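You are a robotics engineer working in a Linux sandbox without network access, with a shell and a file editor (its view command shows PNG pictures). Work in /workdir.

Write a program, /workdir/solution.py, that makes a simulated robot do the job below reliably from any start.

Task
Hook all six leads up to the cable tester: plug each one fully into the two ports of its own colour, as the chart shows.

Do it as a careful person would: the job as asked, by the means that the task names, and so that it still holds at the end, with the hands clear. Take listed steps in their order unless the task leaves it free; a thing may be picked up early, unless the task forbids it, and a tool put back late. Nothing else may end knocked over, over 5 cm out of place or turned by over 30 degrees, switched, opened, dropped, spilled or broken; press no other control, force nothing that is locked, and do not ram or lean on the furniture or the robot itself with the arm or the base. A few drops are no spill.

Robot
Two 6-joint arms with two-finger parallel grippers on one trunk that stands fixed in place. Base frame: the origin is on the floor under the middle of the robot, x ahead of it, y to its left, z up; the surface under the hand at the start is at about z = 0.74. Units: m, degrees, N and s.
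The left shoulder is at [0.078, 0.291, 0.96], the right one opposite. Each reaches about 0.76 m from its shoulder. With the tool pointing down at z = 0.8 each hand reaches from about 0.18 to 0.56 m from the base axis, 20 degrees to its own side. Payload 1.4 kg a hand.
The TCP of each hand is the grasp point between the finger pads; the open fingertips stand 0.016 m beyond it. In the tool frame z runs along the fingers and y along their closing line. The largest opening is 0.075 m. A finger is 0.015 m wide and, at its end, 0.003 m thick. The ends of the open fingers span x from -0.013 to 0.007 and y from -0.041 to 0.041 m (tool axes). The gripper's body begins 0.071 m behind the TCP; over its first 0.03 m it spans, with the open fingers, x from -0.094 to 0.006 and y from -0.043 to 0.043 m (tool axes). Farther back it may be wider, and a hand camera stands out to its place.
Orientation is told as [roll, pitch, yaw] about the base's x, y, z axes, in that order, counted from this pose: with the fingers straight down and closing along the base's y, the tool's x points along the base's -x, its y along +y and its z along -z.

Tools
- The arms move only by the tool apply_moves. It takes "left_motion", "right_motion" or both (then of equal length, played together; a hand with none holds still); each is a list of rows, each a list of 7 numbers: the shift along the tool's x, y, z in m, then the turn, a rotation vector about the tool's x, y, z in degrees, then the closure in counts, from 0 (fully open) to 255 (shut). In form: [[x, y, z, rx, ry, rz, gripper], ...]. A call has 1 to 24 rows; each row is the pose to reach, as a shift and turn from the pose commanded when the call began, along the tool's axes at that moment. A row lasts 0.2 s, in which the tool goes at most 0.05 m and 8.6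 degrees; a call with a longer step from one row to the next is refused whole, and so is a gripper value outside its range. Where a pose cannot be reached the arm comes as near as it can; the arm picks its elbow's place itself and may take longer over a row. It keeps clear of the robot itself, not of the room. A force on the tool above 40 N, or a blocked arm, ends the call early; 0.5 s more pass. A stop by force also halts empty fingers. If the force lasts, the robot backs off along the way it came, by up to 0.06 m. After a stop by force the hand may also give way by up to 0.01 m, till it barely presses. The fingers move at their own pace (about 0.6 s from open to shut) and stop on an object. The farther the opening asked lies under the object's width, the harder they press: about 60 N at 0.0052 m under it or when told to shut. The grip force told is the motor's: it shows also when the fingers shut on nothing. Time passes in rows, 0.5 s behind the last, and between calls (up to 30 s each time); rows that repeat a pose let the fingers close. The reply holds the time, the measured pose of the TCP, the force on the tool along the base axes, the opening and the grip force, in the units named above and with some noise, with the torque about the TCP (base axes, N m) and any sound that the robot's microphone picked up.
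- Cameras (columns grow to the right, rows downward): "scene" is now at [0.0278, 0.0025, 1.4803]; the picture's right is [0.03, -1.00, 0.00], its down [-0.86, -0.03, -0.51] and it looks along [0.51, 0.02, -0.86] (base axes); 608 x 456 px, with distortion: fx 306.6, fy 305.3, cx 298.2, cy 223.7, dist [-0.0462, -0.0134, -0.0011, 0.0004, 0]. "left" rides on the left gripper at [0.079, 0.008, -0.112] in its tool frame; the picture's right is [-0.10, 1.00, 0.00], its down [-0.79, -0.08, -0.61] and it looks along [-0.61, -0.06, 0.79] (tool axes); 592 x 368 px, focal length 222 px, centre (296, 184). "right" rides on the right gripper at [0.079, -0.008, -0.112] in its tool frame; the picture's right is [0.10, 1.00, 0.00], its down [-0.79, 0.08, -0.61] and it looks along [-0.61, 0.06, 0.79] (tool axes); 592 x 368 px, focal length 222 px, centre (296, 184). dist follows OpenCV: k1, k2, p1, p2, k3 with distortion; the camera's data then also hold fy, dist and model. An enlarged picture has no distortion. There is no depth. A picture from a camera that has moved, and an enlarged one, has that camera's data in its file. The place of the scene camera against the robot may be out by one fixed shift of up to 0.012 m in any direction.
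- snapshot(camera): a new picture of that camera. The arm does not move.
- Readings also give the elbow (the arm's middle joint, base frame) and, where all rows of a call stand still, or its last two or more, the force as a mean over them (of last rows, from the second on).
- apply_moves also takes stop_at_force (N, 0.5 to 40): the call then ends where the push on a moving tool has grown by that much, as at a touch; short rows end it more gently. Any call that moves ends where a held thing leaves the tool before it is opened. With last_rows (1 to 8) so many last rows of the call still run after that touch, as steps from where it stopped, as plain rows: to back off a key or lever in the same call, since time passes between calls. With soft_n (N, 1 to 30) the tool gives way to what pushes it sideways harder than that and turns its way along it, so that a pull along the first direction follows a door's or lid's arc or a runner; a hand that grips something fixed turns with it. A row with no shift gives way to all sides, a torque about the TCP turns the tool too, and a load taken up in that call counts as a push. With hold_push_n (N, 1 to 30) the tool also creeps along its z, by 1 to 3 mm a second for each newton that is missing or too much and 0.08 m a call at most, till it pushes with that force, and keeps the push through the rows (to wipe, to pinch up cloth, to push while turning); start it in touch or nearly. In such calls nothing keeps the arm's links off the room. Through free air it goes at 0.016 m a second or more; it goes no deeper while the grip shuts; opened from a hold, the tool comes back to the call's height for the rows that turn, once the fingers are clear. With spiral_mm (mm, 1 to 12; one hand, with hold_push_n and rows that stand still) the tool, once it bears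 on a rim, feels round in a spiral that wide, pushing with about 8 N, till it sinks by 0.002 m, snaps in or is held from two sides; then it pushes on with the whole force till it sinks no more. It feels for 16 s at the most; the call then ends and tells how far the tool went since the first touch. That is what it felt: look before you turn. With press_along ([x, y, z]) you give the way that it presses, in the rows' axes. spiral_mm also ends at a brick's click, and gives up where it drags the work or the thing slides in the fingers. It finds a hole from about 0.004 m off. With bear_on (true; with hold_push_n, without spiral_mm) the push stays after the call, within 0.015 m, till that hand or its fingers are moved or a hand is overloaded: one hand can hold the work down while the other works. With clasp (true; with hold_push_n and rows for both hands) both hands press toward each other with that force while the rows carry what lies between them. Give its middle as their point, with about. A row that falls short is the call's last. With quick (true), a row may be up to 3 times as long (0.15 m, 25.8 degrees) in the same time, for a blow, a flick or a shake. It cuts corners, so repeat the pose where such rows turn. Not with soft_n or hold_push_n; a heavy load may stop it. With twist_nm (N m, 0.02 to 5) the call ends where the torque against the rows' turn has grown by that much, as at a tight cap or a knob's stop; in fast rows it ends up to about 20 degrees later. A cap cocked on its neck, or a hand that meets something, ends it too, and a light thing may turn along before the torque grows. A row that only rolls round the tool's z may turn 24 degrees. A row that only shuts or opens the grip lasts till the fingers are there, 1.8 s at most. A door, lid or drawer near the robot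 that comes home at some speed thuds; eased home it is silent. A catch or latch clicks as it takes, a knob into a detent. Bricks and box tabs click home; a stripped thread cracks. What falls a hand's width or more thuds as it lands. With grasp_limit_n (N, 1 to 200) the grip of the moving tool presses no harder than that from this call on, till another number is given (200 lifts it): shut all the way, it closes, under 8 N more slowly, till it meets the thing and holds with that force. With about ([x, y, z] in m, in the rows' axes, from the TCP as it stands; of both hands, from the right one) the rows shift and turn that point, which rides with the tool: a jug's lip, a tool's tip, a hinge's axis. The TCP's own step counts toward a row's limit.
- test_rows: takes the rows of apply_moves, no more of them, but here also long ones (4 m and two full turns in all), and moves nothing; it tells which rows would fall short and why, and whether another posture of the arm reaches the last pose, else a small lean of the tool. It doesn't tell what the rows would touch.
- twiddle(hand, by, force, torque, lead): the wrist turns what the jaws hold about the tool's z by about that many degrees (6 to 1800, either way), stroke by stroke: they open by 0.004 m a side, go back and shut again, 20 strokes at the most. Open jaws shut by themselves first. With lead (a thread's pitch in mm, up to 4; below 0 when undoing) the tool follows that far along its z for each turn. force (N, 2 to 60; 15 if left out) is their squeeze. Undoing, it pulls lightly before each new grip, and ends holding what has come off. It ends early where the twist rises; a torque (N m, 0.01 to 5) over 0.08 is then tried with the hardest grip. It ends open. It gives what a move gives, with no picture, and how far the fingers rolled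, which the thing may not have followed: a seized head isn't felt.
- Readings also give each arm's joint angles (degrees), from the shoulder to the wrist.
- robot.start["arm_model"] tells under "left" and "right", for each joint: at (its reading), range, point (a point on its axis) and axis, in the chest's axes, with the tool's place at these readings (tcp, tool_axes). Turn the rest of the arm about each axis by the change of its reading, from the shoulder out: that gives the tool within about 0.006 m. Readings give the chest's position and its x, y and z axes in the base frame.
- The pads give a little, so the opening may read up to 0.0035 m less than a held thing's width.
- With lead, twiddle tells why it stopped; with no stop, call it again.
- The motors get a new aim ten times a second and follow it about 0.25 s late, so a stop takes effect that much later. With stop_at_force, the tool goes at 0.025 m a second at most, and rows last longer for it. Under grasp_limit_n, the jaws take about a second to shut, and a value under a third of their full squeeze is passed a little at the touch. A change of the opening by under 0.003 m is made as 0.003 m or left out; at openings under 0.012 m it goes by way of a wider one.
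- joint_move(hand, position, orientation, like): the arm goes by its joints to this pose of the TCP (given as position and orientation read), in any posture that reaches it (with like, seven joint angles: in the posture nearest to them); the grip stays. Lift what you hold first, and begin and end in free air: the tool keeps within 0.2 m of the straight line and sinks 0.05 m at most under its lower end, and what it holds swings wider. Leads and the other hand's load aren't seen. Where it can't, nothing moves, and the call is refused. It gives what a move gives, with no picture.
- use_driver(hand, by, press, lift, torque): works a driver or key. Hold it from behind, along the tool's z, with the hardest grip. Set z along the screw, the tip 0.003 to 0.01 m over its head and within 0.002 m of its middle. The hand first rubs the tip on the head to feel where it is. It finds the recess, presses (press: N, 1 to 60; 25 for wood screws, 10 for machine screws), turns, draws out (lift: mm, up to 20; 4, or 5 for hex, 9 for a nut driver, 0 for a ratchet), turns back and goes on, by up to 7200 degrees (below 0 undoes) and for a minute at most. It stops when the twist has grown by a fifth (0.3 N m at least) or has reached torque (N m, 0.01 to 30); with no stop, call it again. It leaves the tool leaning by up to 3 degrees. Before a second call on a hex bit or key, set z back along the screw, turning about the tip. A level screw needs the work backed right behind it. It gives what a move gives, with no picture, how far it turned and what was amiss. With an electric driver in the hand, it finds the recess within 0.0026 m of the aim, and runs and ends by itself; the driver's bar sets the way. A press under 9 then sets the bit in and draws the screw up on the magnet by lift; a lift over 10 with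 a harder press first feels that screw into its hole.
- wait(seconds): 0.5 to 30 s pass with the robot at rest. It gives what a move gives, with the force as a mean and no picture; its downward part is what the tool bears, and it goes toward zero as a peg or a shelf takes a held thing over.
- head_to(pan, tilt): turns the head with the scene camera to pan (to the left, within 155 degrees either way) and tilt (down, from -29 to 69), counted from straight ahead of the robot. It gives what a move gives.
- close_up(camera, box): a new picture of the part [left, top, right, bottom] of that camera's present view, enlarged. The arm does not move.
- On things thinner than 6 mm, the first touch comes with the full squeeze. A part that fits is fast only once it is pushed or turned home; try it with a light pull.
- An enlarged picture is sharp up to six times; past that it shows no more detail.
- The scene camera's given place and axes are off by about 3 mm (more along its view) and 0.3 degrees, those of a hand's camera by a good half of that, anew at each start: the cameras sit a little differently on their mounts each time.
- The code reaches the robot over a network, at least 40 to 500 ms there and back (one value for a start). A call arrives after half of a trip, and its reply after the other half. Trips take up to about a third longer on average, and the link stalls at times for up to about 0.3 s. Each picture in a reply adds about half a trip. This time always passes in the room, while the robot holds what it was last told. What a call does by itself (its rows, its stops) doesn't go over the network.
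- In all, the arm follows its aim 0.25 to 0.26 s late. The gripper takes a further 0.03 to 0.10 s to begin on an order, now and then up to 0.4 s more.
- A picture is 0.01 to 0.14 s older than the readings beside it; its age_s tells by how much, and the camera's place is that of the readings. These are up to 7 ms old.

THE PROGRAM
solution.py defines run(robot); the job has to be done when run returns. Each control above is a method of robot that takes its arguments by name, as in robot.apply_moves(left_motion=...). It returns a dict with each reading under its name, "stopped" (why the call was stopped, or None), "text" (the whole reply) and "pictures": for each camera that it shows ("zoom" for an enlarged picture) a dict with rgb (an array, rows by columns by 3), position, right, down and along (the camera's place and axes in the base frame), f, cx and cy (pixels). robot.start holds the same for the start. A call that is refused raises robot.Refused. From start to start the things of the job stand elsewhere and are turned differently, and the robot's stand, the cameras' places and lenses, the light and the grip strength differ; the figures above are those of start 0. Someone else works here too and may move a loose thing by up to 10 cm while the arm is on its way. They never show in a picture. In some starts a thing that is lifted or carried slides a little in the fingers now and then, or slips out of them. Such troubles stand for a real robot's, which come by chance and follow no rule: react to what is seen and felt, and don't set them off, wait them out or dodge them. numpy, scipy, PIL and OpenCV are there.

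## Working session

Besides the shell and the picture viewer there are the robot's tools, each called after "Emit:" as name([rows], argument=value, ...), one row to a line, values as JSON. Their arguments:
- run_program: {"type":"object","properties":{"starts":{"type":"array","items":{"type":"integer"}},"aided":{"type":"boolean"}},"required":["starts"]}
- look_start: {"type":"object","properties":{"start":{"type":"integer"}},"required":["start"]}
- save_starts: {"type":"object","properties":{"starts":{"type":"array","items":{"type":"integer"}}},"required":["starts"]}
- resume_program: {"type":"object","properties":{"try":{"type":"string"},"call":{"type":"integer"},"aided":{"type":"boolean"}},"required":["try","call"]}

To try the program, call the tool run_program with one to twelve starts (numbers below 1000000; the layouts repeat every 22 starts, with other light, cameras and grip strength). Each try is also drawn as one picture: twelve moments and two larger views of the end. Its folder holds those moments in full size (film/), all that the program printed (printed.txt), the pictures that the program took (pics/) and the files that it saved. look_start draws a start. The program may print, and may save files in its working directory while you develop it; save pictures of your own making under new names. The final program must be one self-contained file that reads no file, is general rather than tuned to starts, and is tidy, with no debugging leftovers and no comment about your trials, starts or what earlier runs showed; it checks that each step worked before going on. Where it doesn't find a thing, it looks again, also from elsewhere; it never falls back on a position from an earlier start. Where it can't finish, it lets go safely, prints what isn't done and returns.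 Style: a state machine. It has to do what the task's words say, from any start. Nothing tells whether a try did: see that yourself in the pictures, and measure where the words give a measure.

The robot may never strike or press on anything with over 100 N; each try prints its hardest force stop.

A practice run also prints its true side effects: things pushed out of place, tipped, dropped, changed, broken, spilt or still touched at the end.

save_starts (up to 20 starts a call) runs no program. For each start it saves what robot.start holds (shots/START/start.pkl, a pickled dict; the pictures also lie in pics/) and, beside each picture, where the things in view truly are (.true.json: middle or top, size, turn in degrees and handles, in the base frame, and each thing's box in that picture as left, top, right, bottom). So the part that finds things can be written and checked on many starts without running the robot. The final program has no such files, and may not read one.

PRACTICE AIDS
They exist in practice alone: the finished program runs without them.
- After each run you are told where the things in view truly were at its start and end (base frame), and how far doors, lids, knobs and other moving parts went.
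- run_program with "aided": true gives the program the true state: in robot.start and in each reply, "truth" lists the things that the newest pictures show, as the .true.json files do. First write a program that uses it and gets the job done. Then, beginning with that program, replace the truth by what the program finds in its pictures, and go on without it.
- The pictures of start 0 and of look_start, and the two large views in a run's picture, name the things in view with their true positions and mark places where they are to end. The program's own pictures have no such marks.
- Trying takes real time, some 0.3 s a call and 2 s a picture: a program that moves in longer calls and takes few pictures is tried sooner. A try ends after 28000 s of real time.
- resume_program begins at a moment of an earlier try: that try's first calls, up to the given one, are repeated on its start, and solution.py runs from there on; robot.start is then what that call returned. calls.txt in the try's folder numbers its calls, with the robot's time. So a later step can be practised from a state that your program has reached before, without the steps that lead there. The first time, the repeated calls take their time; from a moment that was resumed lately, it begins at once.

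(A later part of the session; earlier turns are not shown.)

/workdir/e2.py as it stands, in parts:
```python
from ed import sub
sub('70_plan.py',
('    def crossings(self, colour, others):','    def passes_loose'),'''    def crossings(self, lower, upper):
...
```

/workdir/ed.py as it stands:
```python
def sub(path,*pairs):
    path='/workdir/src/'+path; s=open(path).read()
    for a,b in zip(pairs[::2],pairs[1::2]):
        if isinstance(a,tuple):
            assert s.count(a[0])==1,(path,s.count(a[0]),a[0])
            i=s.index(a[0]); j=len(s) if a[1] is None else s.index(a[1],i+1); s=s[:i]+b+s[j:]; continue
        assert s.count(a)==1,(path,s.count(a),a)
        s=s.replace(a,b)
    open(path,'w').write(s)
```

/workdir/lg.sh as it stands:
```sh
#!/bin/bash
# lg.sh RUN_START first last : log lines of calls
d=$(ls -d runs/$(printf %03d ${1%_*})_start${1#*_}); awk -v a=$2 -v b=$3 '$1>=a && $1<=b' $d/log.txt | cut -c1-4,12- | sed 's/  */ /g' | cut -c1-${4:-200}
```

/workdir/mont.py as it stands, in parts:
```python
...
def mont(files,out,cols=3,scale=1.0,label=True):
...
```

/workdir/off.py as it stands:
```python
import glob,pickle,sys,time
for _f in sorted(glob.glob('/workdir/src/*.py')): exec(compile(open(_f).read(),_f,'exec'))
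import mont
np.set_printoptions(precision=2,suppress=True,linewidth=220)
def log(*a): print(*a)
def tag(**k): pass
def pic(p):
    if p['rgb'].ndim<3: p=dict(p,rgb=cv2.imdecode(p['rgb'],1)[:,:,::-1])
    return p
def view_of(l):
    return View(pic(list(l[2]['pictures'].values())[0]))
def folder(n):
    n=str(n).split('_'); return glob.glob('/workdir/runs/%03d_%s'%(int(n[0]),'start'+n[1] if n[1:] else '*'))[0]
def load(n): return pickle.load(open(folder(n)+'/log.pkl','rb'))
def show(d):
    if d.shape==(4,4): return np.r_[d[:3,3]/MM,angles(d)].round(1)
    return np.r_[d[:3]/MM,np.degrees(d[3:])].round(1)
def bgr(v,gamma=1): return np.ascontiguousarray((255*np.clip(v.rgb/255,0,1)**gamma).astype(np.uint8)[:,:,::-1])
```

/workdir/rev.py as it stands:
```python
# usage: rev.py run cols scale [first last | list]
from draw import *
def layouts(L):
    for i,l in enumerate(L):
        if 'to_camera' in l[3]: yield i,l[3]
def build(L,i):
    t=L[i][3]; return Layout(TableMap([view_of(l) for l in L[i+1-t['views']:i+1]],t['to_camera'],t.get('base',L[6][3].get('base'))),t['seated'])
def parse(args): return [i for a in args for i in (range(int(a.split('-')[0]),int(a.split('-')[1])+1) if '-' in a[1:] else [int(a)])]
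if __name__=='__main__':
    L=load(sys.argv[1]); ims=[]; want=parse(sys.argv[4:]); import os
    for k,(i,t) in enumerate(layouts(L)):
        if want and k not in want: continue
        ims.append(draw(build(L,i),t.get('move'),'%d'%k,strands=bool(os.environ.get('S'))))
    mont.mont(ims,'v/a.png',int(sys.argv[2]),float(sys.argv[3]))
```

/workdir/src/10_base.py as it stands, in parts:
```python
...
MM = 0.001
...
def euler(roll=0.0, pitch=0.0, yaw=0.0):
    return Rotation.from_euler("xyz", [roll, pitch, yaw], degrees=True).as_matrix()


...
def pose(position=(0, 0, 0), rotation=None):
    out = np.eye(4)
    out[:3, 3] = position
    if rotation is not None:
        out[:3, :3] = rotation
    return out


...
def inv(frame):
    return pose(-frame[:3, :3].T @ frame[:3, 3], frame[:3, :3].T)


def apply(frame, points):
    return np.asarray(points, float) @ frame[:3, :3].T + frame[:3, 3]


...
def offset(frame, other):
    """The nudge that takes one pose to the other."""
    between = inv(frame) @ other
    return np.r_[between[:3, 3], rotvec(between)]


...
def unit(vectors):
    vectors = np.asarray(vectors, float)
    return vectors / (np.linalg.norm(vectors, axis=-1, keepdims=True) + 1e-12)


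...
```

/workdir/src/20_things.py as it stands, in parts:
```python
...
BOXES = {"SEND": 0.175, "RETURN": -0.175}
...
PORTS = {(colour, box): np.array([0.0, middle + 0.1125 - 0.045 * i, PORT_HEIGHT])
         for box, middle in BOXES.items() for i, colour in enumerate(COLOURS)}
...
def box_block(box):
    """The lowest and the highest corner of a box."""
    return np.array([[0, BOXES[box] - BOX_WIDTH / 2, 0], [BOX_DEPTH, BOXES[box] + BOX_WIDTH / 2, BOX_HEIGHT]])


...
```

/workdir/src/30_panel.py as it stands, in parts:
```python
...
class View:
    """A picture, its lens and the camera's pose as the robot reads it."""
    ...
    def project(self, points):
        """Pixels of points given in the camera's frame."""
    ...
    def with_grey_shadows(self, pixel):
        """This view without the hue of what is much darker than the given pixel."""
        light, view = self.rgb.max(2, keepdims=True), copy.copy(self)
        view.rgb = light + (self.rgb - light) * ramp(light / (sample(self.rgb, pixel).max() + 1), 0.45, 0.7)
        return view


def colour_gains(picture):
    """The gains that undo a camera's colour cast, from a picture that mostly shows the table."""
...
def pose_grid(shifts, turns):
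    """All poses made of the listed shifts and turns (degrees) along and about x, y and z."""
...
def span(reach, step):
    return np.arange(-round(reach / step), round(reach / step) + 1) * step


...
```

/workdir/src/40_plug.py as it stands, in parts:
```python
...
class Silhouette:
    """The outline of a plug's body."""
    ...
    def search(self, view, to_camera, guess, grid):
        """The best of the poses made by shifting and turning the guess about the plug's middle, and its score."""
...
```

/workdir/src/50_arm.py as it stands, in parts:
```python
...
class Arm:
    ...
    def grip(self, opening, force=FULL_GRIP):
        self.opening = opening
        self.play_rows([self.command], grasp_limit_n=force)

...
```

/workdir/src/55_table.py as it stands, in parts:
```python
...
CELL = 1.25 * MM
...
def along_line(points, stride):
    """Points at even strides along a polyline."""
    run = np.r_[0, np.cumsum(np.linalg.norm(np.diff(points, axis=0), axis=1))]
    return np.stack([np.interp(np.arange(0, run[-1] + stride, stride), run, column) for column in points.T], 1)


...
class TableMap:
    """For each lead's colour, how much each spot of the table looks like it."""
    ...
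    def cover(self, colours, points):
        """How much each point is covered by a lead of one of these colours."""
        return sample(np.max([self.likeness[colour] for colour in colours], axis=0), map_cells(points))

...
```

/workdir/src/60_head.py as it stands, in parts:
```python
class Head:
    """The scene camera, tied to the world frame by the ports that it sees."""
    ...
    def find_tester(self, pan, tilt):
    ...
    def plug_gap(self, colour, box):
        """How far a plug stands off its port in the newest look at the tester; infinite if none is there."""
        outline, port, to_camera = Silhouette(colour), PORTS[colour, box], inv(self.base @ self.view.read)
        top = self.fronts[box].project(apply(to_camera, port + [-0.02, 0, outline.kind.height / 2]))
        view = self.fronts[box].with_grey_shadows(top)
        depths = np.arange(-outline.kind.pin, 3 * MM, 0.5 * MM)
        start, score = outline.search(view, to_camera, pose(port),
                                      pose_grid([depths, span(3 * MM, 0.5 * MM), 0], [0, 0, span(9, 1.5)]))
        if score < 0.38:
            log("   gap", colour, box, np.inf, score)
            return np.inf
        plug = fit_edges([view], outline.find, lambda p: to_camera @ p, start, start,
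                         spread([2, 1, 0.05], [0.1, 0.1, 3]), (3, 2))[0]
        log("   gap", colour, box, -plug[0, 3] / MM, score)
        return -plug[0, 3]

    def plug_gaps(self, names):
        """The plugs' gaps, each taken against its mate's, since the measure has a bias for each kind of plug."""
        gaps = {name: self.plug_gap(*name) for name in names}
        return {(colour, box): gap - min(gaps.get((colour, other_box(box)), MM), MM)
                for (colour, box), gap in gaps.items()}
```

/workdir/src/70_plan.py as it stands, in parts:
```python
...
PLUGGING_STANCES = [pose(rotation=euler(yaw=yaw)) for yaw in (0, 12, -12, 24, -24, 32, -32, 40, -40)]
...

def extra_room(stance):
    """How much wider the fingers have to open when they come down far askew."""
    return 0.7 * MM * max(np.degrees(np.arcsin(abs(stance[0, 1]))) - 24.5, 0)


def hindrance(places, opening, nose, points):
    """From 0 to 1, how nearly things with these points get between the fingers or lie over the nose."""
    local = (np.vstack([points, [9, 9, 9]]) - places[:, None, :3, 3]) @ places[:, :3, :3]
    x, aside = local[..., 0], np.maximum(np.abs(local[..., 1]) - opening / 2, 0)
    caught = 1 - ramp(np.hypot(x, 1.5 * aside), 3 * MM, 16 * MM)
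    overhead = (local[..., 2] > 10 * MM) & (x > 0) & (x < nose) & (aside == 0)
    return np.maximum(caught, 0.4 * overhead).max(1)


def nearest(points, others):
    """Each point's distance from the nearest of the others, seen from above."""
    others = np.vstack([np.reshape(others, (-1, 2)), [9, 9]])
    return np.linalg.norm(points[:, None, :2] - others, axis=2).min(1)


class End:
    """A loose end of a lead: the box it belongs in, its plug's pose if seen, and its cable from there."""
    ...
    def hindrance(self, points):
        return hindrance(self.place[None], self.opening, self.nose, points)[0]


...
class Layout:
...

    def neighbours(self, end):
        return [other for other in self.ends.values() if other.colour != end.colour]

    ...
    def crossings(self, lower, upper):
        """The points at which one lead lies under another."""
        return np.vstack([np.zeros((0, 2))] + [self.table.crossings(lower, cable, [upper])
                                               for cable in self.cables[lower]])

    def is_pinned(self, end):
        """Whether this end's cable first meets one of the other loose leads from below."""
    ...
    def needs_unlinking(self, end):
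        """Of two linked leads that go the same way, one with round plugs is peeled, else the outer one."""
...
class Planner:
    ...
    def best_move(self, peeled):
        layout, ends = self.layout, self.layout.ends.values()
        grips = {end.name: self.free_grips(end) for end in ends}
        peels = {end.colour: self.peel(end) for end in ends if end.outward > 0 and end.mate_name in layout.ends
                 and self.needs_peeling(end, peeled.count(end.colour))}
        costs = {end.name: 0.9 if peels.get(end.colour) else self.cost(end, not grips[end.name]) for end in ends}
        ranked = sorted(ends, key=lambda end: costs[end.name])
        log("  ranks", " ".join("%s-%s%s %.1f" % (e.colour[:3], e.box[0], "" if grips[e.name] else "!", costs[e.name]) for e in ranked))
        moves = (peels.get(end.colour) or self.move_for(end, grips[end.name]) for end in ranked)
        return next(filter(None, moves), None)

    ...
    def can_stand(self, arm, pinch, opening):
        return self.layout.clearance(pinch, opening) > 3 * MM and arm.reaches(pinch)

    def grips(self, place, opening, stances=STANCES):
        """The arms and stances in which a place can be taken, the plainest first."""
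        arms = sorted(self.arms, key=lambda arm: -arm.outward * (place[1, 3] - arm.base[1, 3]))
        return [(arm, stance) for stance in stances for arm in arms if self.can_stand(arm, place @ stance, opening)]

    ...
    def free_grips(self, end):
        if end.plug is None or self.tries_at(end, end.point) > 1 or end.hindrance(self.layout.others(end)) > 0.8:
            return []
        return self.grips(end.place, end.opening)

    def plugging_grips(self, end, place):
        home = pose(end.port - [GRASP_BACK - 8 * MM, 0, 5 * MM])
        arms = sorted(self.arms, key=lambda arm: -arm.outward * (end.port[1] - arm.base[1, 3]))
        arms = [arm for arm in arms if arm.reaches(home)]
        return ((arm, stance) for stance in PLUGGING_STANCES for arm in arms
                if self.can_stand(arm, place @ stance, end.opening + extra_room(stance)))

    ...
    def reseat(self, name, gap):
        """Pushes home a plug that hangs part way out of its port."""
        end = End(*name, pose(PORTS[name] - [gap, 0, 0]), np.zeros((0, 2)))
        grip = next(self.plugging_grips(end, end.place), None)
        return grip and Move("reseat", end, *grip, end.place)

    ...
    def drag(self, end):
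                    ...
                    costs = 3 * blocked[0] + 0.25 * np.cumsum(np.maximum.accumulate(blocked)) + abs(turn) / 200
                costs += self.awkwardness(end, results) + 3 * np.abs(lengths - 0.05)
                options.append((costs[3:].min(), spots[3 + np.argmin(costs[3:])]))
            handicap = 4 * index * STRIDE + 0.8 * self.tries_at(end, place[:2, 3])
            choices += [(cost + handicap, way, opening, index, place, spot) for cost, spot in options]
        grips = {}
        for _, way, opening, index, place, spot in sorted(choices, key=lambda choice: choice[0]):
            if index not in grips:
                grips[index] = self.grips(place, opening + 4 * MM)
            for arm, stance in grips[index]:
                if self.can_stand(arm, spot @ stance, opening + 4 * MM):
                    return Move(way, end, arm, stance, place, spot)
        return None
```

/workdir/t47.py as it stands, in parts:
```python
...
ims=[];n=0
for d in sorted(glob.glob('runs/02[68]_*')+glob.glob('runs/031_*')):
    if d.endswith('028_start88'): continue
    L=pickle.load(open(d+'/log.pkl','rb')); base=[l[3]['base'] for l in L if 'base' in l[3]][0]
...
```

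```bash
cd /workdir && cmp solution.py old/final_033.py; ls runs/033_start117 runs/033_start117/film; ls runs/033_start117/pics | grep -c png; ls runs/033_start117/pics | grep png | tail -14 | tr '\n' ' '; head -3 runs/033_start117/calls.txt | cut -c1-200; tail -5 runs/033_start117/calls.txt | cut -c1-200; cat mont.py
```

```text
runs/033_start117:
calls.txt
film
film.png
pics
printed.txt
solution.py

runs/033_start117/film:
00_0s.png
01_50s.png
02_98s.png
03_162s.png
04_261s.png
05_422s.png
06_579s.png
07_752s.png
08_929s.png
09_1143s.png
10_1216s.png
11_1241s.png
372
895_scene.png 896_zoom.png 897_zoom.png 898_zoom.png 899_zoom.png 900_zoom.png 901_zoom.png 902_zoom.png 903_zoom.png 904_zoom.png 905_zoom.png 907_scene.png 908_zoom.png 909_zoom.png 1 1.6 s joint_move
2 3.5 s joint_move
3 5.0 s head_to
847 1236.3 s close_up
848 1239.3 s head_to
849 1239.6 s snapshot
850 1240.2 s close_up
851 1240.6 s close_up
import sys,cv2,numpy as np,glob,os
def mont(files,out,cols=3,scale=1.0,label=True):
    ims=[cv2.imread(f) if isinstance(f,str) else f for f in files]
    ims=[cv2.resize(i,None,fx=scale,fy=scale,interpolation=cv2.INTER_AREA if scale<1 else cv2.INTER_CUBIC) for i in ims]
    h=max(i.shape[0] for i in ims); w=max(i.shape[1] for i in ims)
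    rows=(len(ims)+cols-1)//cols
    M=np.zeros((rows*h,cols*w,3),np.uint8)
    for k,i in enumerate(ims):
        r,c=divmod(k,cols)
        M[r*h:r*h+i.shape[0],c*w:c*w+i.shape[1]]=i
        if label and isinstance(files[k],str): cv2.putText(M,os.path.basename(files[k])[:-4],(c*w+3,r*h+14),0,0.45,(0,255,255),1)
    cv2.imwrite(out,M)
if __name__=='__main__':
    mont(sys.argv[4:],sys.argv[1],int(sys.argv[2]),float(sys.argv[3]))
def plot(x,ys,w=400,h=300,line=False):
    im=np.full((h,w,3),255,np.uint8); ys=np.atleast_2d(ys); x=np.asarray(x,float)
    x0,x1,y0,y1=x.min(),x.max(),ys.min(),ys.max()
    X=lambda a:int(20+(a-x0)/(x1-x0+1e-9)*(w-40)); Y=lambda a:int(h-20-(a-y0)/(y1-y0+1e-9)*(h-40))
    cv2.line(im,(X(0),0),(X(0),h),(200,)*3); cv2.line(im,(0,Y(0)),(w,Y(0)),(200,)*3)
    for y,c in zip(ys,[(200,0,0),(0,150,0),(0,0,220),(0,150,200),(150,0,150),(0,0,0)]):
        for i,(a,b) in enumerate(zip(x,y)):
            cv2.circle(im,(X(a),Y(b)),2,c,-1)
            if line and i: cv2.line(im,(X(x[i-1]),Y(y[i-1])),(X(a),Y(b)),c)
    cv2.putText(im,'x %.3g..%.3g y %.3g..%.3g'%(x0,x1,y0,y1),(5,12),0,.42,(0,0,0)); cv2.rectangle(im,(0,0),(w-1,h-1),(0,0,0))
    return im
```

```bash
cd /workdir && cat runs/033_start117/pics/909_zoom.json | tr -d ' \n' | cut -c1-500; echo; cat > t48.py <<'E'
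# surveys of a run without log: t48.py folder cols scale idx..
import json,glob,sys,cv2,numpy as np,mont
from rev import parse
d=sys.argv[1]; fs=sorted(glob.glob(d+'/pics/*_zoom.json'),key=lambda f:int(f.split('/')[-1].split('_')[0]))
S=[]
for f in fs:
    j=json.load(open(f))
    if j['position'][2]>1.3: S.append((int(f.split('/')[-1].split('_')[0]),j['f'],f[:-5]+'.png'))
fmin=min(s[1] for s in S); W=[s for s in S if s[1]<fmin*1.3]
groups=[]
for s in S:
    if groups and s[0]==groups[-1][-1][0]+1: groups[-1].append(s)
    else: groups.append([s])
G=[g for g in groups if len(g)>=3]
print([(k,g[0][0],len(g)) for k,g in enumerate(G)])
mont.mont([G[k][-2][2] for k in parse(sys.argv[4:])],'v/a.png',int(sys.argv[2]),float(sys.argv[3]))
E
python3 t48.py runs/033_start117 5 0.5 4-23; python3 mont.py v/b.png 3 0.8 runs/033_start117/pics/908_zoom.png runs/033_start117/pics/909_zoom.png runs/033_start117/film/11_1241s.png
```

```text
{"position":[0.0292,0.0,1.4816],"right":[0.0009,-1.0,0.0],"down":[-0.8486,-0.0008,-0.529],"along":[0.529,0.0005,-0.8486],"f":1311.1,"cx":113.6,"cy":364.9,"age_s":0.12}

[(0, 27, 3), (1, 96, 3), (2, 120, 3), (3, 159, 3), (4, 192, 3), (5, 213, 3), (6, 247, 3), (7, 263, 3), (8, 279, 3), (9, 311, 3), (10, 345, 3), (11, 361, 3), (12, 377, 3), (13, 411, 3), (14, 442, 3), (15, 453, 3), (16, 470, 3), (17, 485, 3), (18, 506, 3), (19, 541, 3), (20, 577, 3), (21, 592, 3), (22, 613, 3), (23, 655, 3), (24, 677, 3), (25, 712, 3), (26, 729, 3), (27, 746, 3), (28, 762, 3), (29, 780, 3), (30, 803, 3), (31, 852, 3), (32, 865, 5), (33, 872, 10), (34, 884, 10), (35, 896, 10)]
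```

View /workdir/v/a.png

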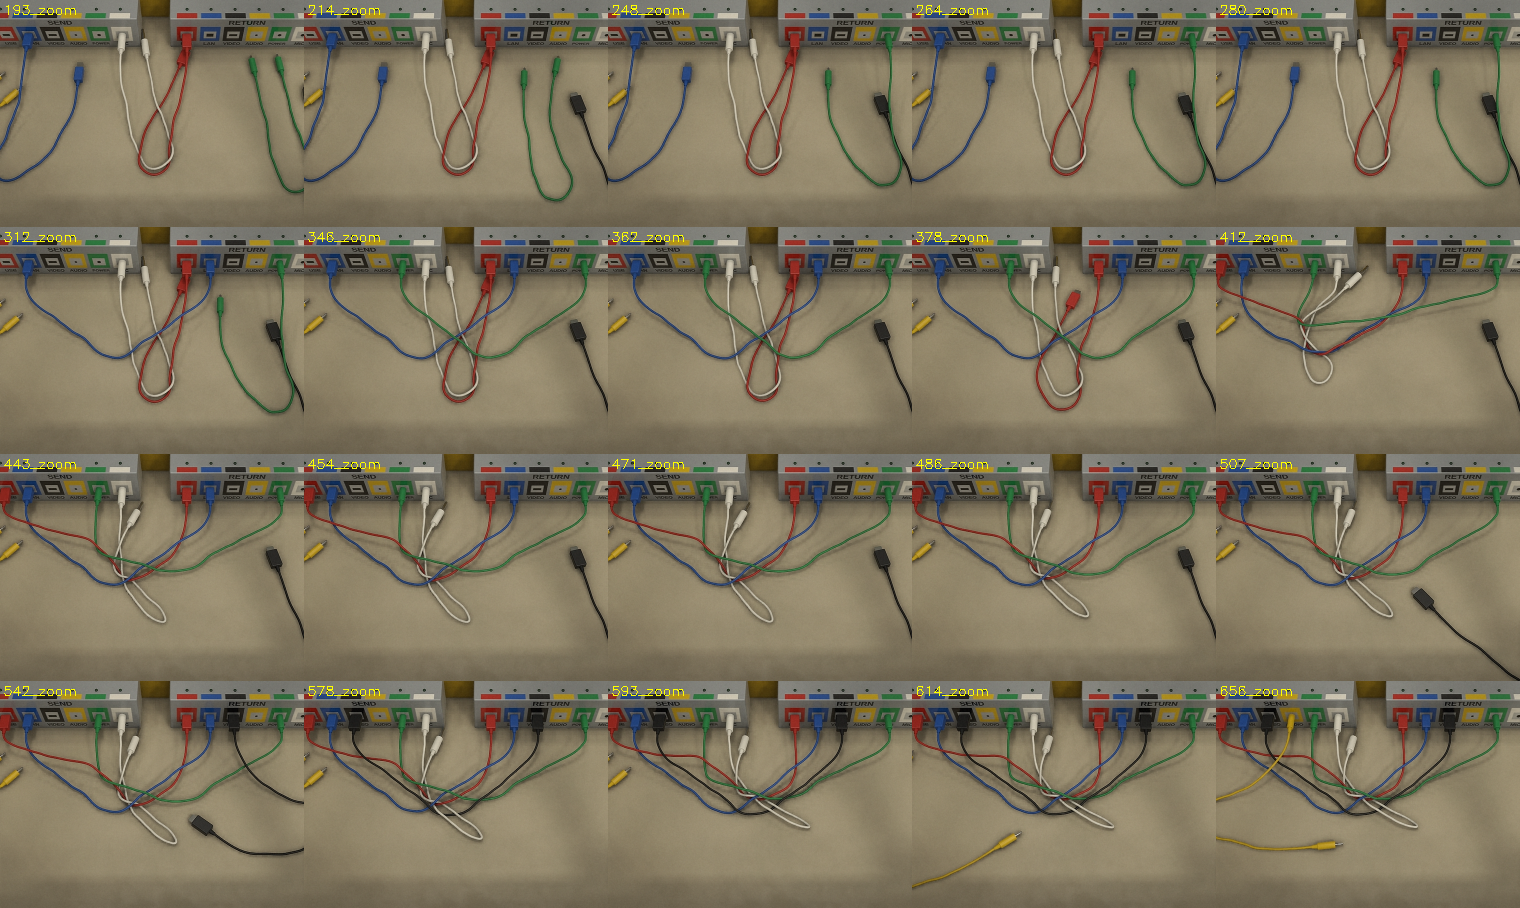

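View /workdir/v/b.png

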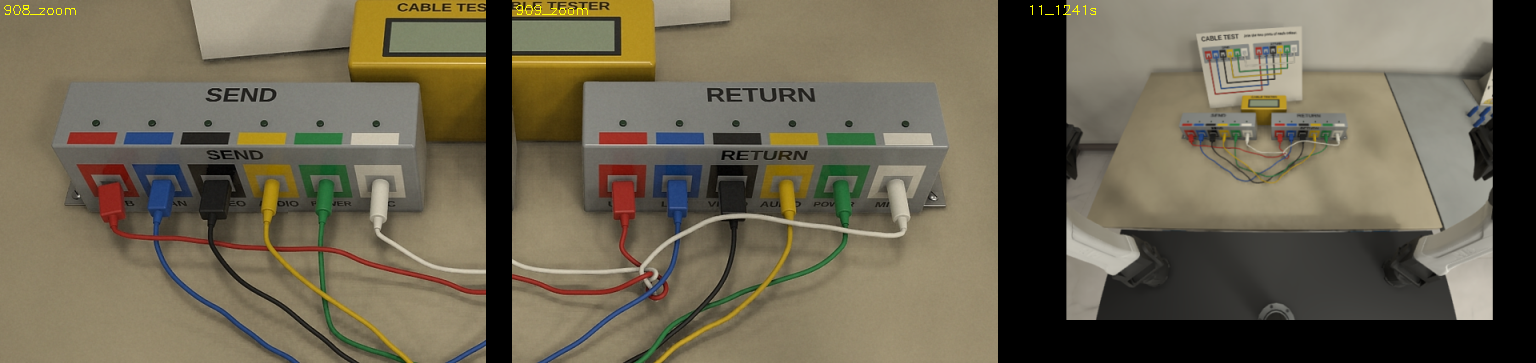

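```bash
cd /workdir && for a in "32_161 233 247" "32_205 214 253" "31_161 359 373" "31_161 390 404"; do ./lg.sh $a 130 | grep -v -E "stopped in row|ranks"; done; cat > t49.py <<'E'
import glob,re,collections
C=collections.Counter(); rows=[]
for f in sorted(glob.glob('runs/03[0-2]_*/log.txt')):
    for blk in open(f).read().split('=====')[1:]:
        h=blk.split(); m=re.search(r'light ([\d.]+) ([\d.]+)',blk); s=re.search(r'width ([\d.]+) ([\d.]+) ([\d.]+)',blk)
        if not m: continue
        over=float(m[1])-float(s[2]); bad='FAILED in take_plug' in blk
        C[min(max(round(over*2)/2,-2),6),bad]+=1
        if bad and over>-1: rows.append((f[6:-8],h[0],h[1],h[4],round(over,1),round(float(s[1])-float(s[2]),1)))
print(sorted(C.items())); print(rows)
E
python3 t49.py; sed -n '770,815p' runs/033_start117/calls.txt | cut -c1-60 | tr '\n' ';'
```

```text
 233 ===== 7 white RETURN right PLUG [-3.8 18.7 10. ] [-0. 24.] 
 238 sight [ 1.1 0.7 -0.6 -0.1 1.4 1.6] 1.00
 241 light 20.50 16.20
 241 shut [-0.4 -2.1 0.9 -0.9 0. 0.5] width 20.50 14.00 16.20
 241 FAILED in take_plug
 214 ===== 7 white RETURN right PLUG [-2.8 20.5 7. ] [-0. 24.] 
 219 sight [-2.3 1.5 -0.5 -0.2 1. 2.2] 1.00
 222 light 19.80 15.40
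 222 shut [ 0.4 -3.6 0.1 -1.6 -0.1 -0. ] width 19.80 14.00 15.40
 222 FAILED in take_plug
 229 ===== 8 white RETURN right PLUG [-7. 20. 7.] [-0. 12.] 
 234 sight [ 1.4 1. -0.4 0.1 0.8 1.8] 1.00
 238 light 13.70 15.40
 239 shut [-3.3 -1.5 5.9 -0.6 0.5 0.6] width 13.10 14.00 53.90
 242 gauge [ 8.3 -0.3 0.6 -0.1 8.2 0. ] change [-13.7 2. 8.5] 0.32
 242 FAILED in gauge
 242 put back [ -65. -192. 2.5 0. 0. -30.8]
 359 ===== 12 white RETURN right PLUG [-4.9 17.9 10. ] [-0. 24.] 
 364 sight [ 0.1 0.6 -0.6 0. 1.4 1.4] 1.00
 367 light 19.60 15.50
 367 shut [-1.7 -3.9 -0.3 -1.2 0.4 -0.5] width 19.60 14.00 15.50
 367 FAILED in take_plug
 390 ===== 14 white RETURN right PLUG [-5.5 15.7 10. ] [-0. 24.] 
 395 sight [ 0.8 0.4 -0.5 -0. 1.4 2.4] 0.99
 398 light 20.30 16.10
 398 shut [ 1.9 -0.3 0.7 -0.2 -0.4 0.2] width 20.30 14.00 16.10
 398 FAILED in take_plug
[((-2, True), 12), ((-1.5, False), 2), ((-1.0, False), 221), ((-0.5, False), 115), ((1.0, False), 1), ((1.5, True), 1), ((2.0, True), 1), ((2.5, True), 1), ((3.0, True), 1), ((5.5, True), 1), ((6, True), 7)]
[('30_start88', '4', 'green', 'SLIDE', 11.6, 11.6), ('30_start88', '5', 'green', 'PLUG', 11.6, 11.6), ('30_start88', '7', 'green', 'SLIDE', 11.6, 11.6), ('30_start88', '10', 'green', 'SLIDE', 11.6, 11.6), ('31_start161', '7', 'red', 'SLIDE', 1.8, 1.8), ('31_start161', '8', 'red', 'SLIDE', 1.6, 1.6), ('31_start161', '11', 'red', 'SLIDE', 2.3, 2.3), ('31_start161', '12', 'white', 'PLUG', 5.6, 5.6), ('31_start161', '13', 'red', 'SLIDE', 3.1, 3.1), ('31_start161', '14', 'white', 'PLUG', 6.3, 6.3), ('32_start161', '7', 'white', 'PLUG', 6.5, 6.5), ('32_start205', '7', 'white', 'PLUG', 5.8, 5.8)]
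770 1170.2 s apply_moves;771 1170.4 s snapshot;772 1172.8 s apply_moves;773 1173.1 s snapshot;774 1175.2 s apply_moves;775 1175.5 s snapshot;776 1177.0 s apply_moves;777 1177.3 s snapshot;778 1178.8 s apply_moves;779 1179.1 s snapshot;780 1180.7 s apply_moves;781 1181.0 s snapshot;782 1182.5 s apply_moves;783 1182.8 s snapshot;784 1185.7 s apply_moves;785 1186.0 s snapshot;786 1188.3 s apply_moves;787 1188.6 s snapshot;788 1191.3 s apply_moves;789 1191.6 s snapshot;790 1192.9 s apply_moves;791 1194.1 s apply_moves;792 1196.5 s apply_moves;793 1198.0 s joint_move;794 1198.3 s close_up;795 1198.7 s close_up;796 1199.1 s close_up;797 1201.3 s head_to;798 1201.6 s snapshot;799 1202.2 s close_up;800 1202.6 s close_up;801 1205.3 s head_to;802 1205.6 s snapshot;803 1206.2 s close_up;804 1206.5 s close_up;805 1209.4 s head_to;806 1209.7 s snapshot;807 1210.3 s close_up;808 1210.7 s close_up;809 1212.2 s close_up;810 1212.6 s close_up;811 1213.1 s close_up;812 1215.9 s head_to;813 1216.2 s snapshot;814 1216.8 s close_up;815 1217.2 s close_up;
```

```bash
cd /workdir && for r in 025_start51 028_start95 031_start161 032_start161 032_start183 032_start205; do echo $r; grep ranks runs/$r/log.txt | sed -n 8,10p | cut -c20-72; done; python3 - <<'E'
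import cv2,mont
ims=[]
for n in (248,378,412,443):
    im=cv2.imread('runs/033_start117/pics/%d_zoom.png'%n); ims.append(cv2.resize(im[60:380,150:420],None,fx=1.45,fy=1.45,interpolation=cv2.INTER_CUBIC))
mont.mont(ims,'v/b.png',4,1)
E
python3 t48.py runs/033_start117 4 0.6 24-31 >/dev/null
```

```text
025_start51
 whi-R 1.4 blu-R 2.5 gre-S 2.5 red-S! 3.5 bla-S! 5.0 
 red-S! 2.0 blu-R 2.5 gre-S 4.0 bla-S! 5.0 yel-R 5.9 
 red-S! 2.5 blu-R 2.5 gre-S 4.0 bla-S! 5.0 yel-R 5.9 
028_start95
 whi-R! 2.0 gre-S 2.5 blu-R 2.7 red-S! 3.5 bla-S! 5.0
 whi-R 2.0 gre-S 2.5 blu-R 2.7 red-S! 3.5 bla-S! 5.0 
 red-S! 2.0 blu-R 2.7 gre-S 4.0 bla-S! 5.0 yel-R 5.9 
031_start161
 red-S! 2.0 blu-R 2.5 gre-S 2.5 whi-R! 3.6 bla-S! 5.0
 red-S! 2.5 blu-R 2.5 gre-S 2.5 whi-R 3.1 bla-S! 5.0 
 blu-R 2.5 gre-S 2.5 red-S! 3.0 whi-R 3.1 bla-S! 5.0 
032_start161
 whi-R 1.5 gre-S 2.5 blu-R 2.5 red-S! 3.5 bla-S! 5.0 
 red-S! 2.0 gre-S 2.5 blu-R 2.5 whi-R 3.5 bla-S! 5.0 
 gre-S 2.5 whi-R! 2.5 blu-R 2.5 red-S 3.5 bla-S! 5.0 
032_start183
 whi-R 1.5 gre-S 2.5 blu-R 2.7 red-S! 3.5 bla-S! 5.0 
 red-S 1.5 blu-R 2.7 gre-S! 3.0 bla-S! 5.0 yel-R 5.9 
 gre-S 2.5 blu-R 2.7 bla-S! 5.0 yel-R 5.9 yel-S 12.0 
032_start205
 whi-R 1.5 gre-S 2.5 blu-R 2.5 red-S! 3.5 bla-S! 5.0 
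 whi-R 2.0 gre-S 2.5 blu-R 2.5 red-S! 3.5 bla-S! 5.0 
 red-S! 2.0 blu-R 2.6 gre-S 4.0 whi-R 4.0 bla-S! 5.0 
```

View /workdir/v/b.png

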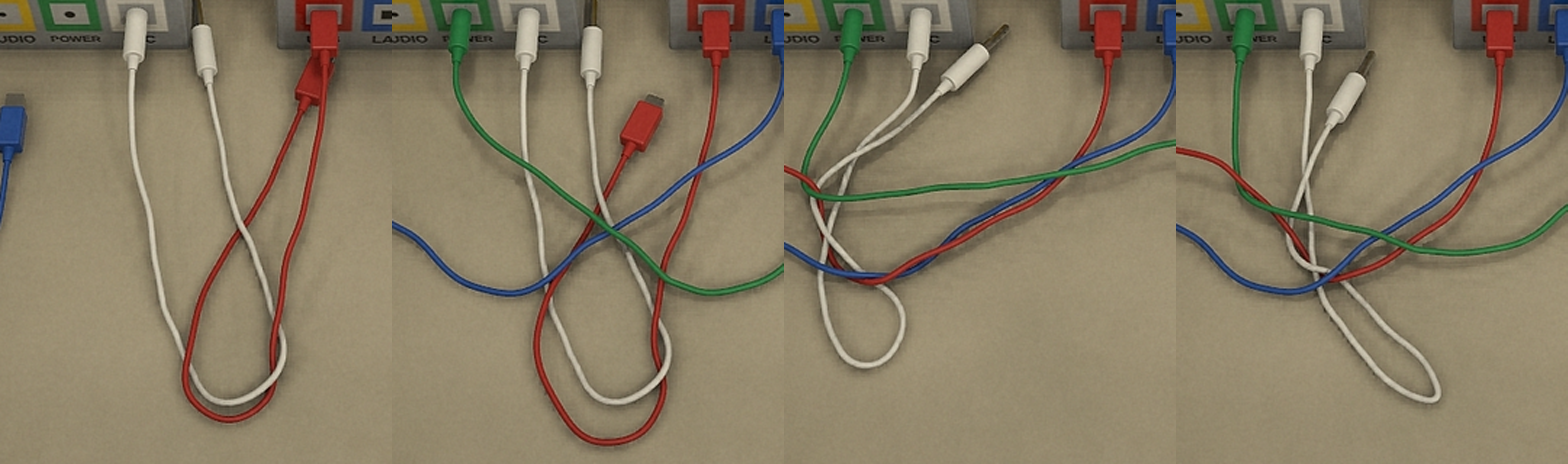

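View /workdir/v/a.png

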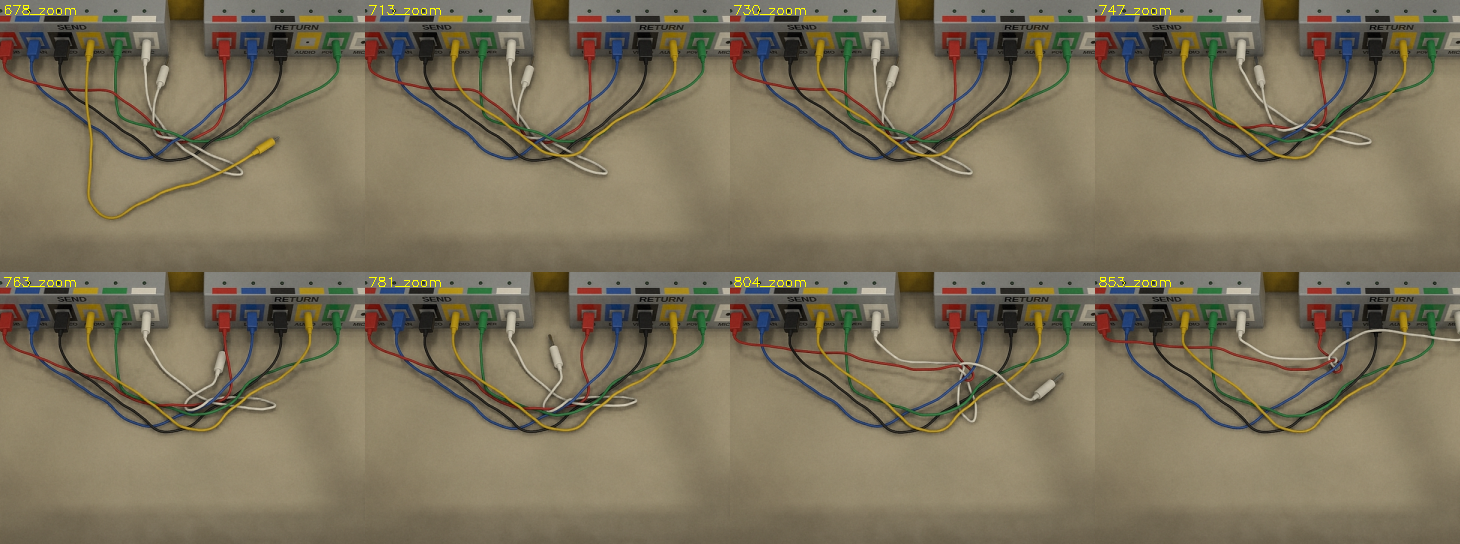

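```bash
cd /workdir && cat > t50.py <<'E'
# over/under at geometric crossings: old test vs comparison of the two cables' dips
from rev import *
def xings(lay,a,b):
    out=[]
    for ca in lay.cables[a]:
        for cb in lay.cables[b]:
            if len(ca)<3 or len(cb)<3: continue
            pa,pb=along_line(ca,CELL),along_line(cb,CELL); D=np.linalg.norm(pa[:,None]-pb,axis=2)
            while D.min()<1.0*MM:
                i,j=np.unravel_index(D.argmin(),D.shape); D[max(i-12,0):i+13]=9
                if any(np.linalg.norm(pa[i]-o[0])<.01 for o in out): continue
                dip=[lay.table.cover([c],p[max(k-4,0):k+5]).min() for c,p,k in((a,pa,i),(b,pb,j))]
                old=[bool((nearest(pa[i][None],lay.crossings(l,u))<8*MM)[0]) for l,u in((a,b),(b,a))]
                out.append((pa[i],dip,old))
    return out
if __name__=='__main__':
  for r,ks in (('31_161',(7,8,9)),('32_161',(7,8)),('32_205',(7,8)),('32_183',(7,)),('31_154',(3,4,5,7)),('31_88',(4,5))):
    L=load(r); ls=list(layouts(L))
    for k in ks:
        lay=build(L,ls[k][0]); print(r,k,' | '.join('%s w%.2f r%.2f %s'%((p/MM).round().astype(int),*d,''.join(c for c,o in zip('wr',old) if o) or '-') for p,d,old in sorted(xings(lay,'white','red'),key=lambda x:-x[0][0])),[lay.is_pinned(lay.ends[n]) for n in(('white','RETURN'),('red','SEND'))])
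E
python3 t50.py
```

```text
31_161 7 [-143  -11] w0.63 r0.00 - | [-232   22] w0.00 r1.00 w [True, False]
31_161 8 [-144  -11] w0.71 r0.00 r | [-232   22] w0.00 r1.00 w [False, True]
31_161 9 [-143  -11] w0.63 r0.00 - | [-232   22] w0.00 r1.00 w [True, False]
32_161 7 [-139  -11] w0.51 r0.00 - | [-206  -35] w0.00 r1.00 w | [-232   19] w0.00 r1.00 w | [-244  -32] w0.66 r0.00 r [True, False]
32_161 8 [-139  -11] w0.53 r0.00 - | [-207  -35] w0.00 r1.00 w | [-231   19] w0.00 r1.00 w | [-243  -32] w0.88 r0.00 r [True, False]
32_205 7 [-135   -3] w0.94 r0.00 r | [-210  -32] w0.00 r0.90 w | [-232   22] w0.00 r0.98 w | [-242  -31] w0.75 r0.00 r [False, True]
32_205 8 [-134   -3] w0.96 r0.00 r | [-209  -32] w0.00 r1.00 w | [-232   22] w0.00 r1.00 w | [-243  -31] w0.96 r0.00 r [False, True]
32_183 7 [-111  -15] w0.92 r0.00 r | [-178  -41] w0.00 r1.00 w | [-252  -38] w0.87 r0.00 r | [-262   10] w0.00 r0.98 w [False, True]
31_154 3 [-162    9] w0.00 r1.00 w | [-239   13] w0.66 r0.00 r [True, False]
31_154 4 [-163    9] w0.00 r1.00 w | [-239   13] w0.86 r0.00 r [True, True]
31_154 5 [-161    9] w0.00 r1.00 w | [-238   13] w0.85 r0.00 r [True, True]
31_154 7 [-158    7] w0.00 r0.98 w | [-238   13] w0.85 r0.00 r [True, False]
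31_88 4 [-160    9] w0.00 r1.00 w | [-240   11] w0.74 r0.00 r [True, False]
31_88 5 [-159    8] w0.00 r1.00 w | [-238   12] w0.78 r0.00 r [True, False]
```

```bash
cd /workdir && cat > t51.py <<'E'
# gap measure from the saved pictures of a run without log
from off import *
import json
def P(d,n,kind):
    j=json.load(open('%s/pics/%03d_%s.json'%(d,n,kind))); j['rgb']=cv2.imread('%s/pics/%03d_%s.png'%(d,n,kind))[:,:,::-1]; return j
class FakeLink:
    def __init__(s,d,n): s.d,s.n=d,n; s.g=colour_gains(P(d,0,'scene'))
    def call(s,*a,**k): pass
    def snapshot(s,c): return View(P(s.d,s.n,'scene'),s.g)
    def close_up(s,c,b): s.n+=1; return View(P(s.d,s.n,'zoom'),s.g)
def scenes(d): return sorted(int(f.split('/')[-1].split('_')[0]) for f in glob.glob(d+'/pics/*_scene.png'))
def head_at(d,n):
    h=Head(FakeLink(d,n)); assert h.find_tester(0,0); return h
if __name__=='__main__':
    import off; off.log=lambda *a:None
    d='runs/033_start117'
    for n in scenes(d)[-7:]:
        h=head_at(d,n); g=h.plug_gaps(sorted(PORTS)); print(n,' '.join('%s%s %.1f'%(k[0][:3],k[1][0],v/MM) for k,v in g.items()))
        o,port,tc=Silhouette('red'),PORTS['red','SEND'],inv(h.base@h.view.read); v=h.fronts['SEND']
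        v=v.with_grey_shadows(v.project(apply(tc,port+[-.02,0,.006])))
        for grid in (pose_grid([np.arange(-9,3,.5)*MM,span(3*MM,.5*MM),0],[0,0,span(9,1.5)]),pose_grid([np.arange(-9,3,.5)*MM,span(9*MM,.5*MM),0],[0,0,span(24,1.5)])):
            s,sc=o.search(v,tc,pose(port),grid); print('     ',show(offset(pose(port),s)),round(float(sc),2))
E
python3 t51.py
```

```text
856 blaR -0.4 blaS 0.4 bluR 0.1 bluS 0.5 greR -0.4 greS 0.4 redR 0.6 redS inf whiR -0.9 whiS 0.9 yelR -0.3 yelS 0.3
      [-4.5 -1.7  0.   0.   0.   4.5] 0.33
      [-4.  -1.4  0.   0.   0.  15. ] 0.92
860 blaR 0.3 blaS -0.3 bluR 0.1 bluS 0.3 greR 0.1 greS -0.1 redR 0.7 redS inf whiR -0.6 whiS 0.6 yelR 0.0 yelS -0.0
      [-4.  -1.7  0.   0.   0.   4.5] 0.34
      [-4.  -1.4  0.   0.   0.  15. ] 0.93
864 blaR 0.3 blaS -0.3 bluR 0.2 bluS 0.4 greR 0.1 greS -0.1 redR 0.7 redS inf whiR -0.6 whiS 0.6 yelR -0.0 yelS 0.0
      [-4.  -2.2  0.   0.   0.   3. ] 0.34
      [-4.  -1.4  0.   0.   0.  15. ] 0.91
871 blaR 0.2 blaS -0.2 bluR 0.1 bluS 0.3 greR -0.1 greS 0.1 redR 0.7 redS inf whiR -0.6 whiS 0.6 yelR 0.2 yelS -0.2
      [-4.  -1.7  0.   0.   0.   4.5] 0.34
      [-4.  -1.4  0.   0.   0.  15. ] 0.95
883 blaR 0.3 blaS -0.3 bluR 0.2 bluS 0.3 greR 0.3 greS -0.3 redR 0.7 redS inf whiR -0.6 whiS 0.6 yelR -0.0 yelS 0.0
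      [-4.  -2.2  0.   0.   0.   3. ] 0.34
      [-4.  -1.4  0.   0.   0.  15. ] 0.92
895 blaR 0.6 blaS -0.6 bluR 0.2 bluS 0.4 greR 0.1 greS -0.1 redR 0.7 redS inf whiR -0.5 whiS 0.5 yelR -0.0 yelS 0.0
      [-4.  -2.2  0.   0.   0.   3. ] 0.35
      [-4.5 -1.4  0.   0.   0.  15. ] 0.92
907 blaR 0.5 blaS -0.5 bluR 0.2 bluS 0.4 greR -0.0 greS 0.0 redR 0.7 redS inf whiR -0.6 whiS 0.6 yelR 0.0 yelS -0.0
      [-4.5 -2.6  0.   0.   0.   1.5] 0.34
      [-4.  -1.4  0.   0.   0.  15. ] 0.92
```

```bash
cd /workdir && cp -r src old/src_v8 && python3 - <<'E'
from ed import sub
sub('60_head.py',('        depths = np.arange(-outline.kind.pin','        if score < 0.38'),
'''        depths = np.arange(-outline.kind.pin, 3 * MM, 0.5 * MM)
        grid = pose_grid([depths, span(3 * MM, 0.5 * MM), 0], [0, 0, span(9, 1.5)])
        start, score = outline.search(view, to_camera, pose(port), grid)
        for turn in (15, -15) if score < 0.75 else ():
            skewed, better = outline.search(view, to_camera, pose(port, euler(yaw=turn)), grid)
            if better > score + 0.15:
                start, score = skewed, better - 0.15
''')
sub('70_plan.py',('def extra_room(stance):','def hindrance('),
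'''def skew(stance):
    """By how many degrees the fingers come down askew."""
    return -np.degrees(np.arcsin(stance[0, 1]))


def extra_room(stance):
    """How much wider the fingers have to open when they come down far askew."""
    return 0.7 * MM * max(abs(skew(stance)) - 24.5, 0)


''','''    def neighbours(self, end):
''','''    def jams(self, end, place, stance):
        """Whether a plug's pin would run into a box as the fingers turn it into line."""
        tips = apply(place, [end.nose * euler(yaw=turn)[:, 0] for turn in (0, skew(stance))])[:, None, :2]
        low, high = np.stack([box_block(box)[:, :2] for box in BOXES], 1)
        before, after = np.minimum(tips - low, high - tips).min(2).max(1)
        return after > max(before, 0) + 3 * MM

    def neighbours(self, end):
''','''        return self.grips(end.place, end.opening)
''','''        return [grip for grip in self.grips(end.place, end.opening) if not self.layout.jams(end, end.place, grip[1])]
''','''        return ((arm, stance) for stance in PLUGGING_STANCES for arm in arms
                if self.can_stand(''','''        return ((arm, stance) for stance in PLUGGING_STANCES if not self.layout.jams(end, place, stance)
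                for arm in arms if self.can_stand(''','''                grips[index] = self.grips(place, opening + 4 * MM)
''','''                grips[index] = [grip for grip in self.grips(place, opening + 4 * MM)
                                if way == "tug" or not self.layout.jams(end, place, grip[1])]
''','''        """Pushes home a plug that hangs part way out of its port."""
        end = End(*name, pose(PORTS[name] - [gap, 0, 0]), np.zeros((0, 2)))
''','''        """Pushes home a plug that hangs part way out of its port, and maybe askew."""
        end = End(*name, pose(PORTS[name] - [gap, 0, 0]), np.zeros((0, 2)))
        end.opening += min(4 * gap, 10 * MM)
''')
E
python3 t51.py | grep -v "^  " | head -3
cat > t52.py <<'E'
from rev import *
import off,collections,itertools
off.log=lambda *a:None
from t50 import xings
def mk(th):
    def crossings(self, colour, cable, others):
        if len(cable) < 2 or not others: return np.zeros((0, 2))
        points = along_line(cable, CELL); normals = unit(np.gradient(points, axis=0)[:, ::-1] * [1, -1])
        hidden = self.cover([colour], points[:, None] + span(2.5 * MM, CELL)[:, None] * normals[:, None]).max(1) < 0.3
        return points[hidden & (self.cover(others, points) > th)]
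    return crossings
C=collections.Counter(); ch=[]; jam=[]
for d in sorted(glob.glob('runs/02[68]_*')+glob.glob('runs/03[12]_*')):
    if d.endswith('028_start88'): continue
    L=pickle.load(open(d+'/log.pkl','rb')); txt=open(d+'/log.txt').read().split('=====')[1:]; n=0
    for k,(i,t) in enumerate(layouts(L)):
        if 'move' not in t: continue
        n+=1
        if k>11: continue
        lay=build(L,i); res={}
        name,_,G,_,way=t['move']
        if way in('plug','lift','slide') and name in lay.ends and lay.ends[name].plug is not None:
            e=lay.ends[name]
            if lay.jams(e,e.place,inv(e.place)@G): jam.append((d[6:],k,name[0],'FAILED' in txt[n-1]))
        for th in (.7,.45):
            TableMap.crossings=mk(th)
            res[th]={(nm[0][:3]+nm[1][0]):(lay.needs_unlinking(e) if e.mate_name in lay.ends else lay.is_pinned(e)) for nm,e in lay.ends.items()}
            loose=sorted({nm[0] for nm in lay.ends})
            for a,b in itertools.combinations(loose,2):
                for p,dip,old in xings(lay,a,b):
                    if abs(dip[0]-dip[1])>.35:
                        u=int(dip[1]<dip[0]); C[th,'hit' if old[u] else 'miss','false' if old[1-u] else '']+=1
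        df=[(x,res[.45][x]) for x in res[.7] if res[.7][x]!=res[.45][x]]
        if df: ch.append('%s:%d %s'%(d[6:].replace('start',''),k,' '.join(x+'+-'[not v] for x,v in df)))
print(sorted(C.items())); print('; '.join(ch)); print(jam)
E
timeout 570 python3 t52.py
```

```text
856 blaR -0.4 blaS 0.4 bluR 0.1 bluS 0.5 greR -0.4 greS 0.4 redR 0.6 redS 4.5 whiR -0.9 whiS 0.9 yelR -0.3 yelS 0.3
860 blaR 0.3 blaS -0.3 bluR 0.1 bluS 0.3 greR 0.1 greS -0.1 redR 0.7 redS 4.1 whiR -0.6 whiS 0.6 yelR 0.0 yelS -0.0
864 blaR 0.3 blaS -0.3 bluR 0.2 bluS 0.4 greR 0.1 greS -0.1 redR 0.7 redS 4.2 whiR -0.6 whiS 0.6 yelR -0.0 yelS 0.0
Still running in the background as job /tmp/bash_jobs.1000/a7f819ea626a (pid 12600).
```

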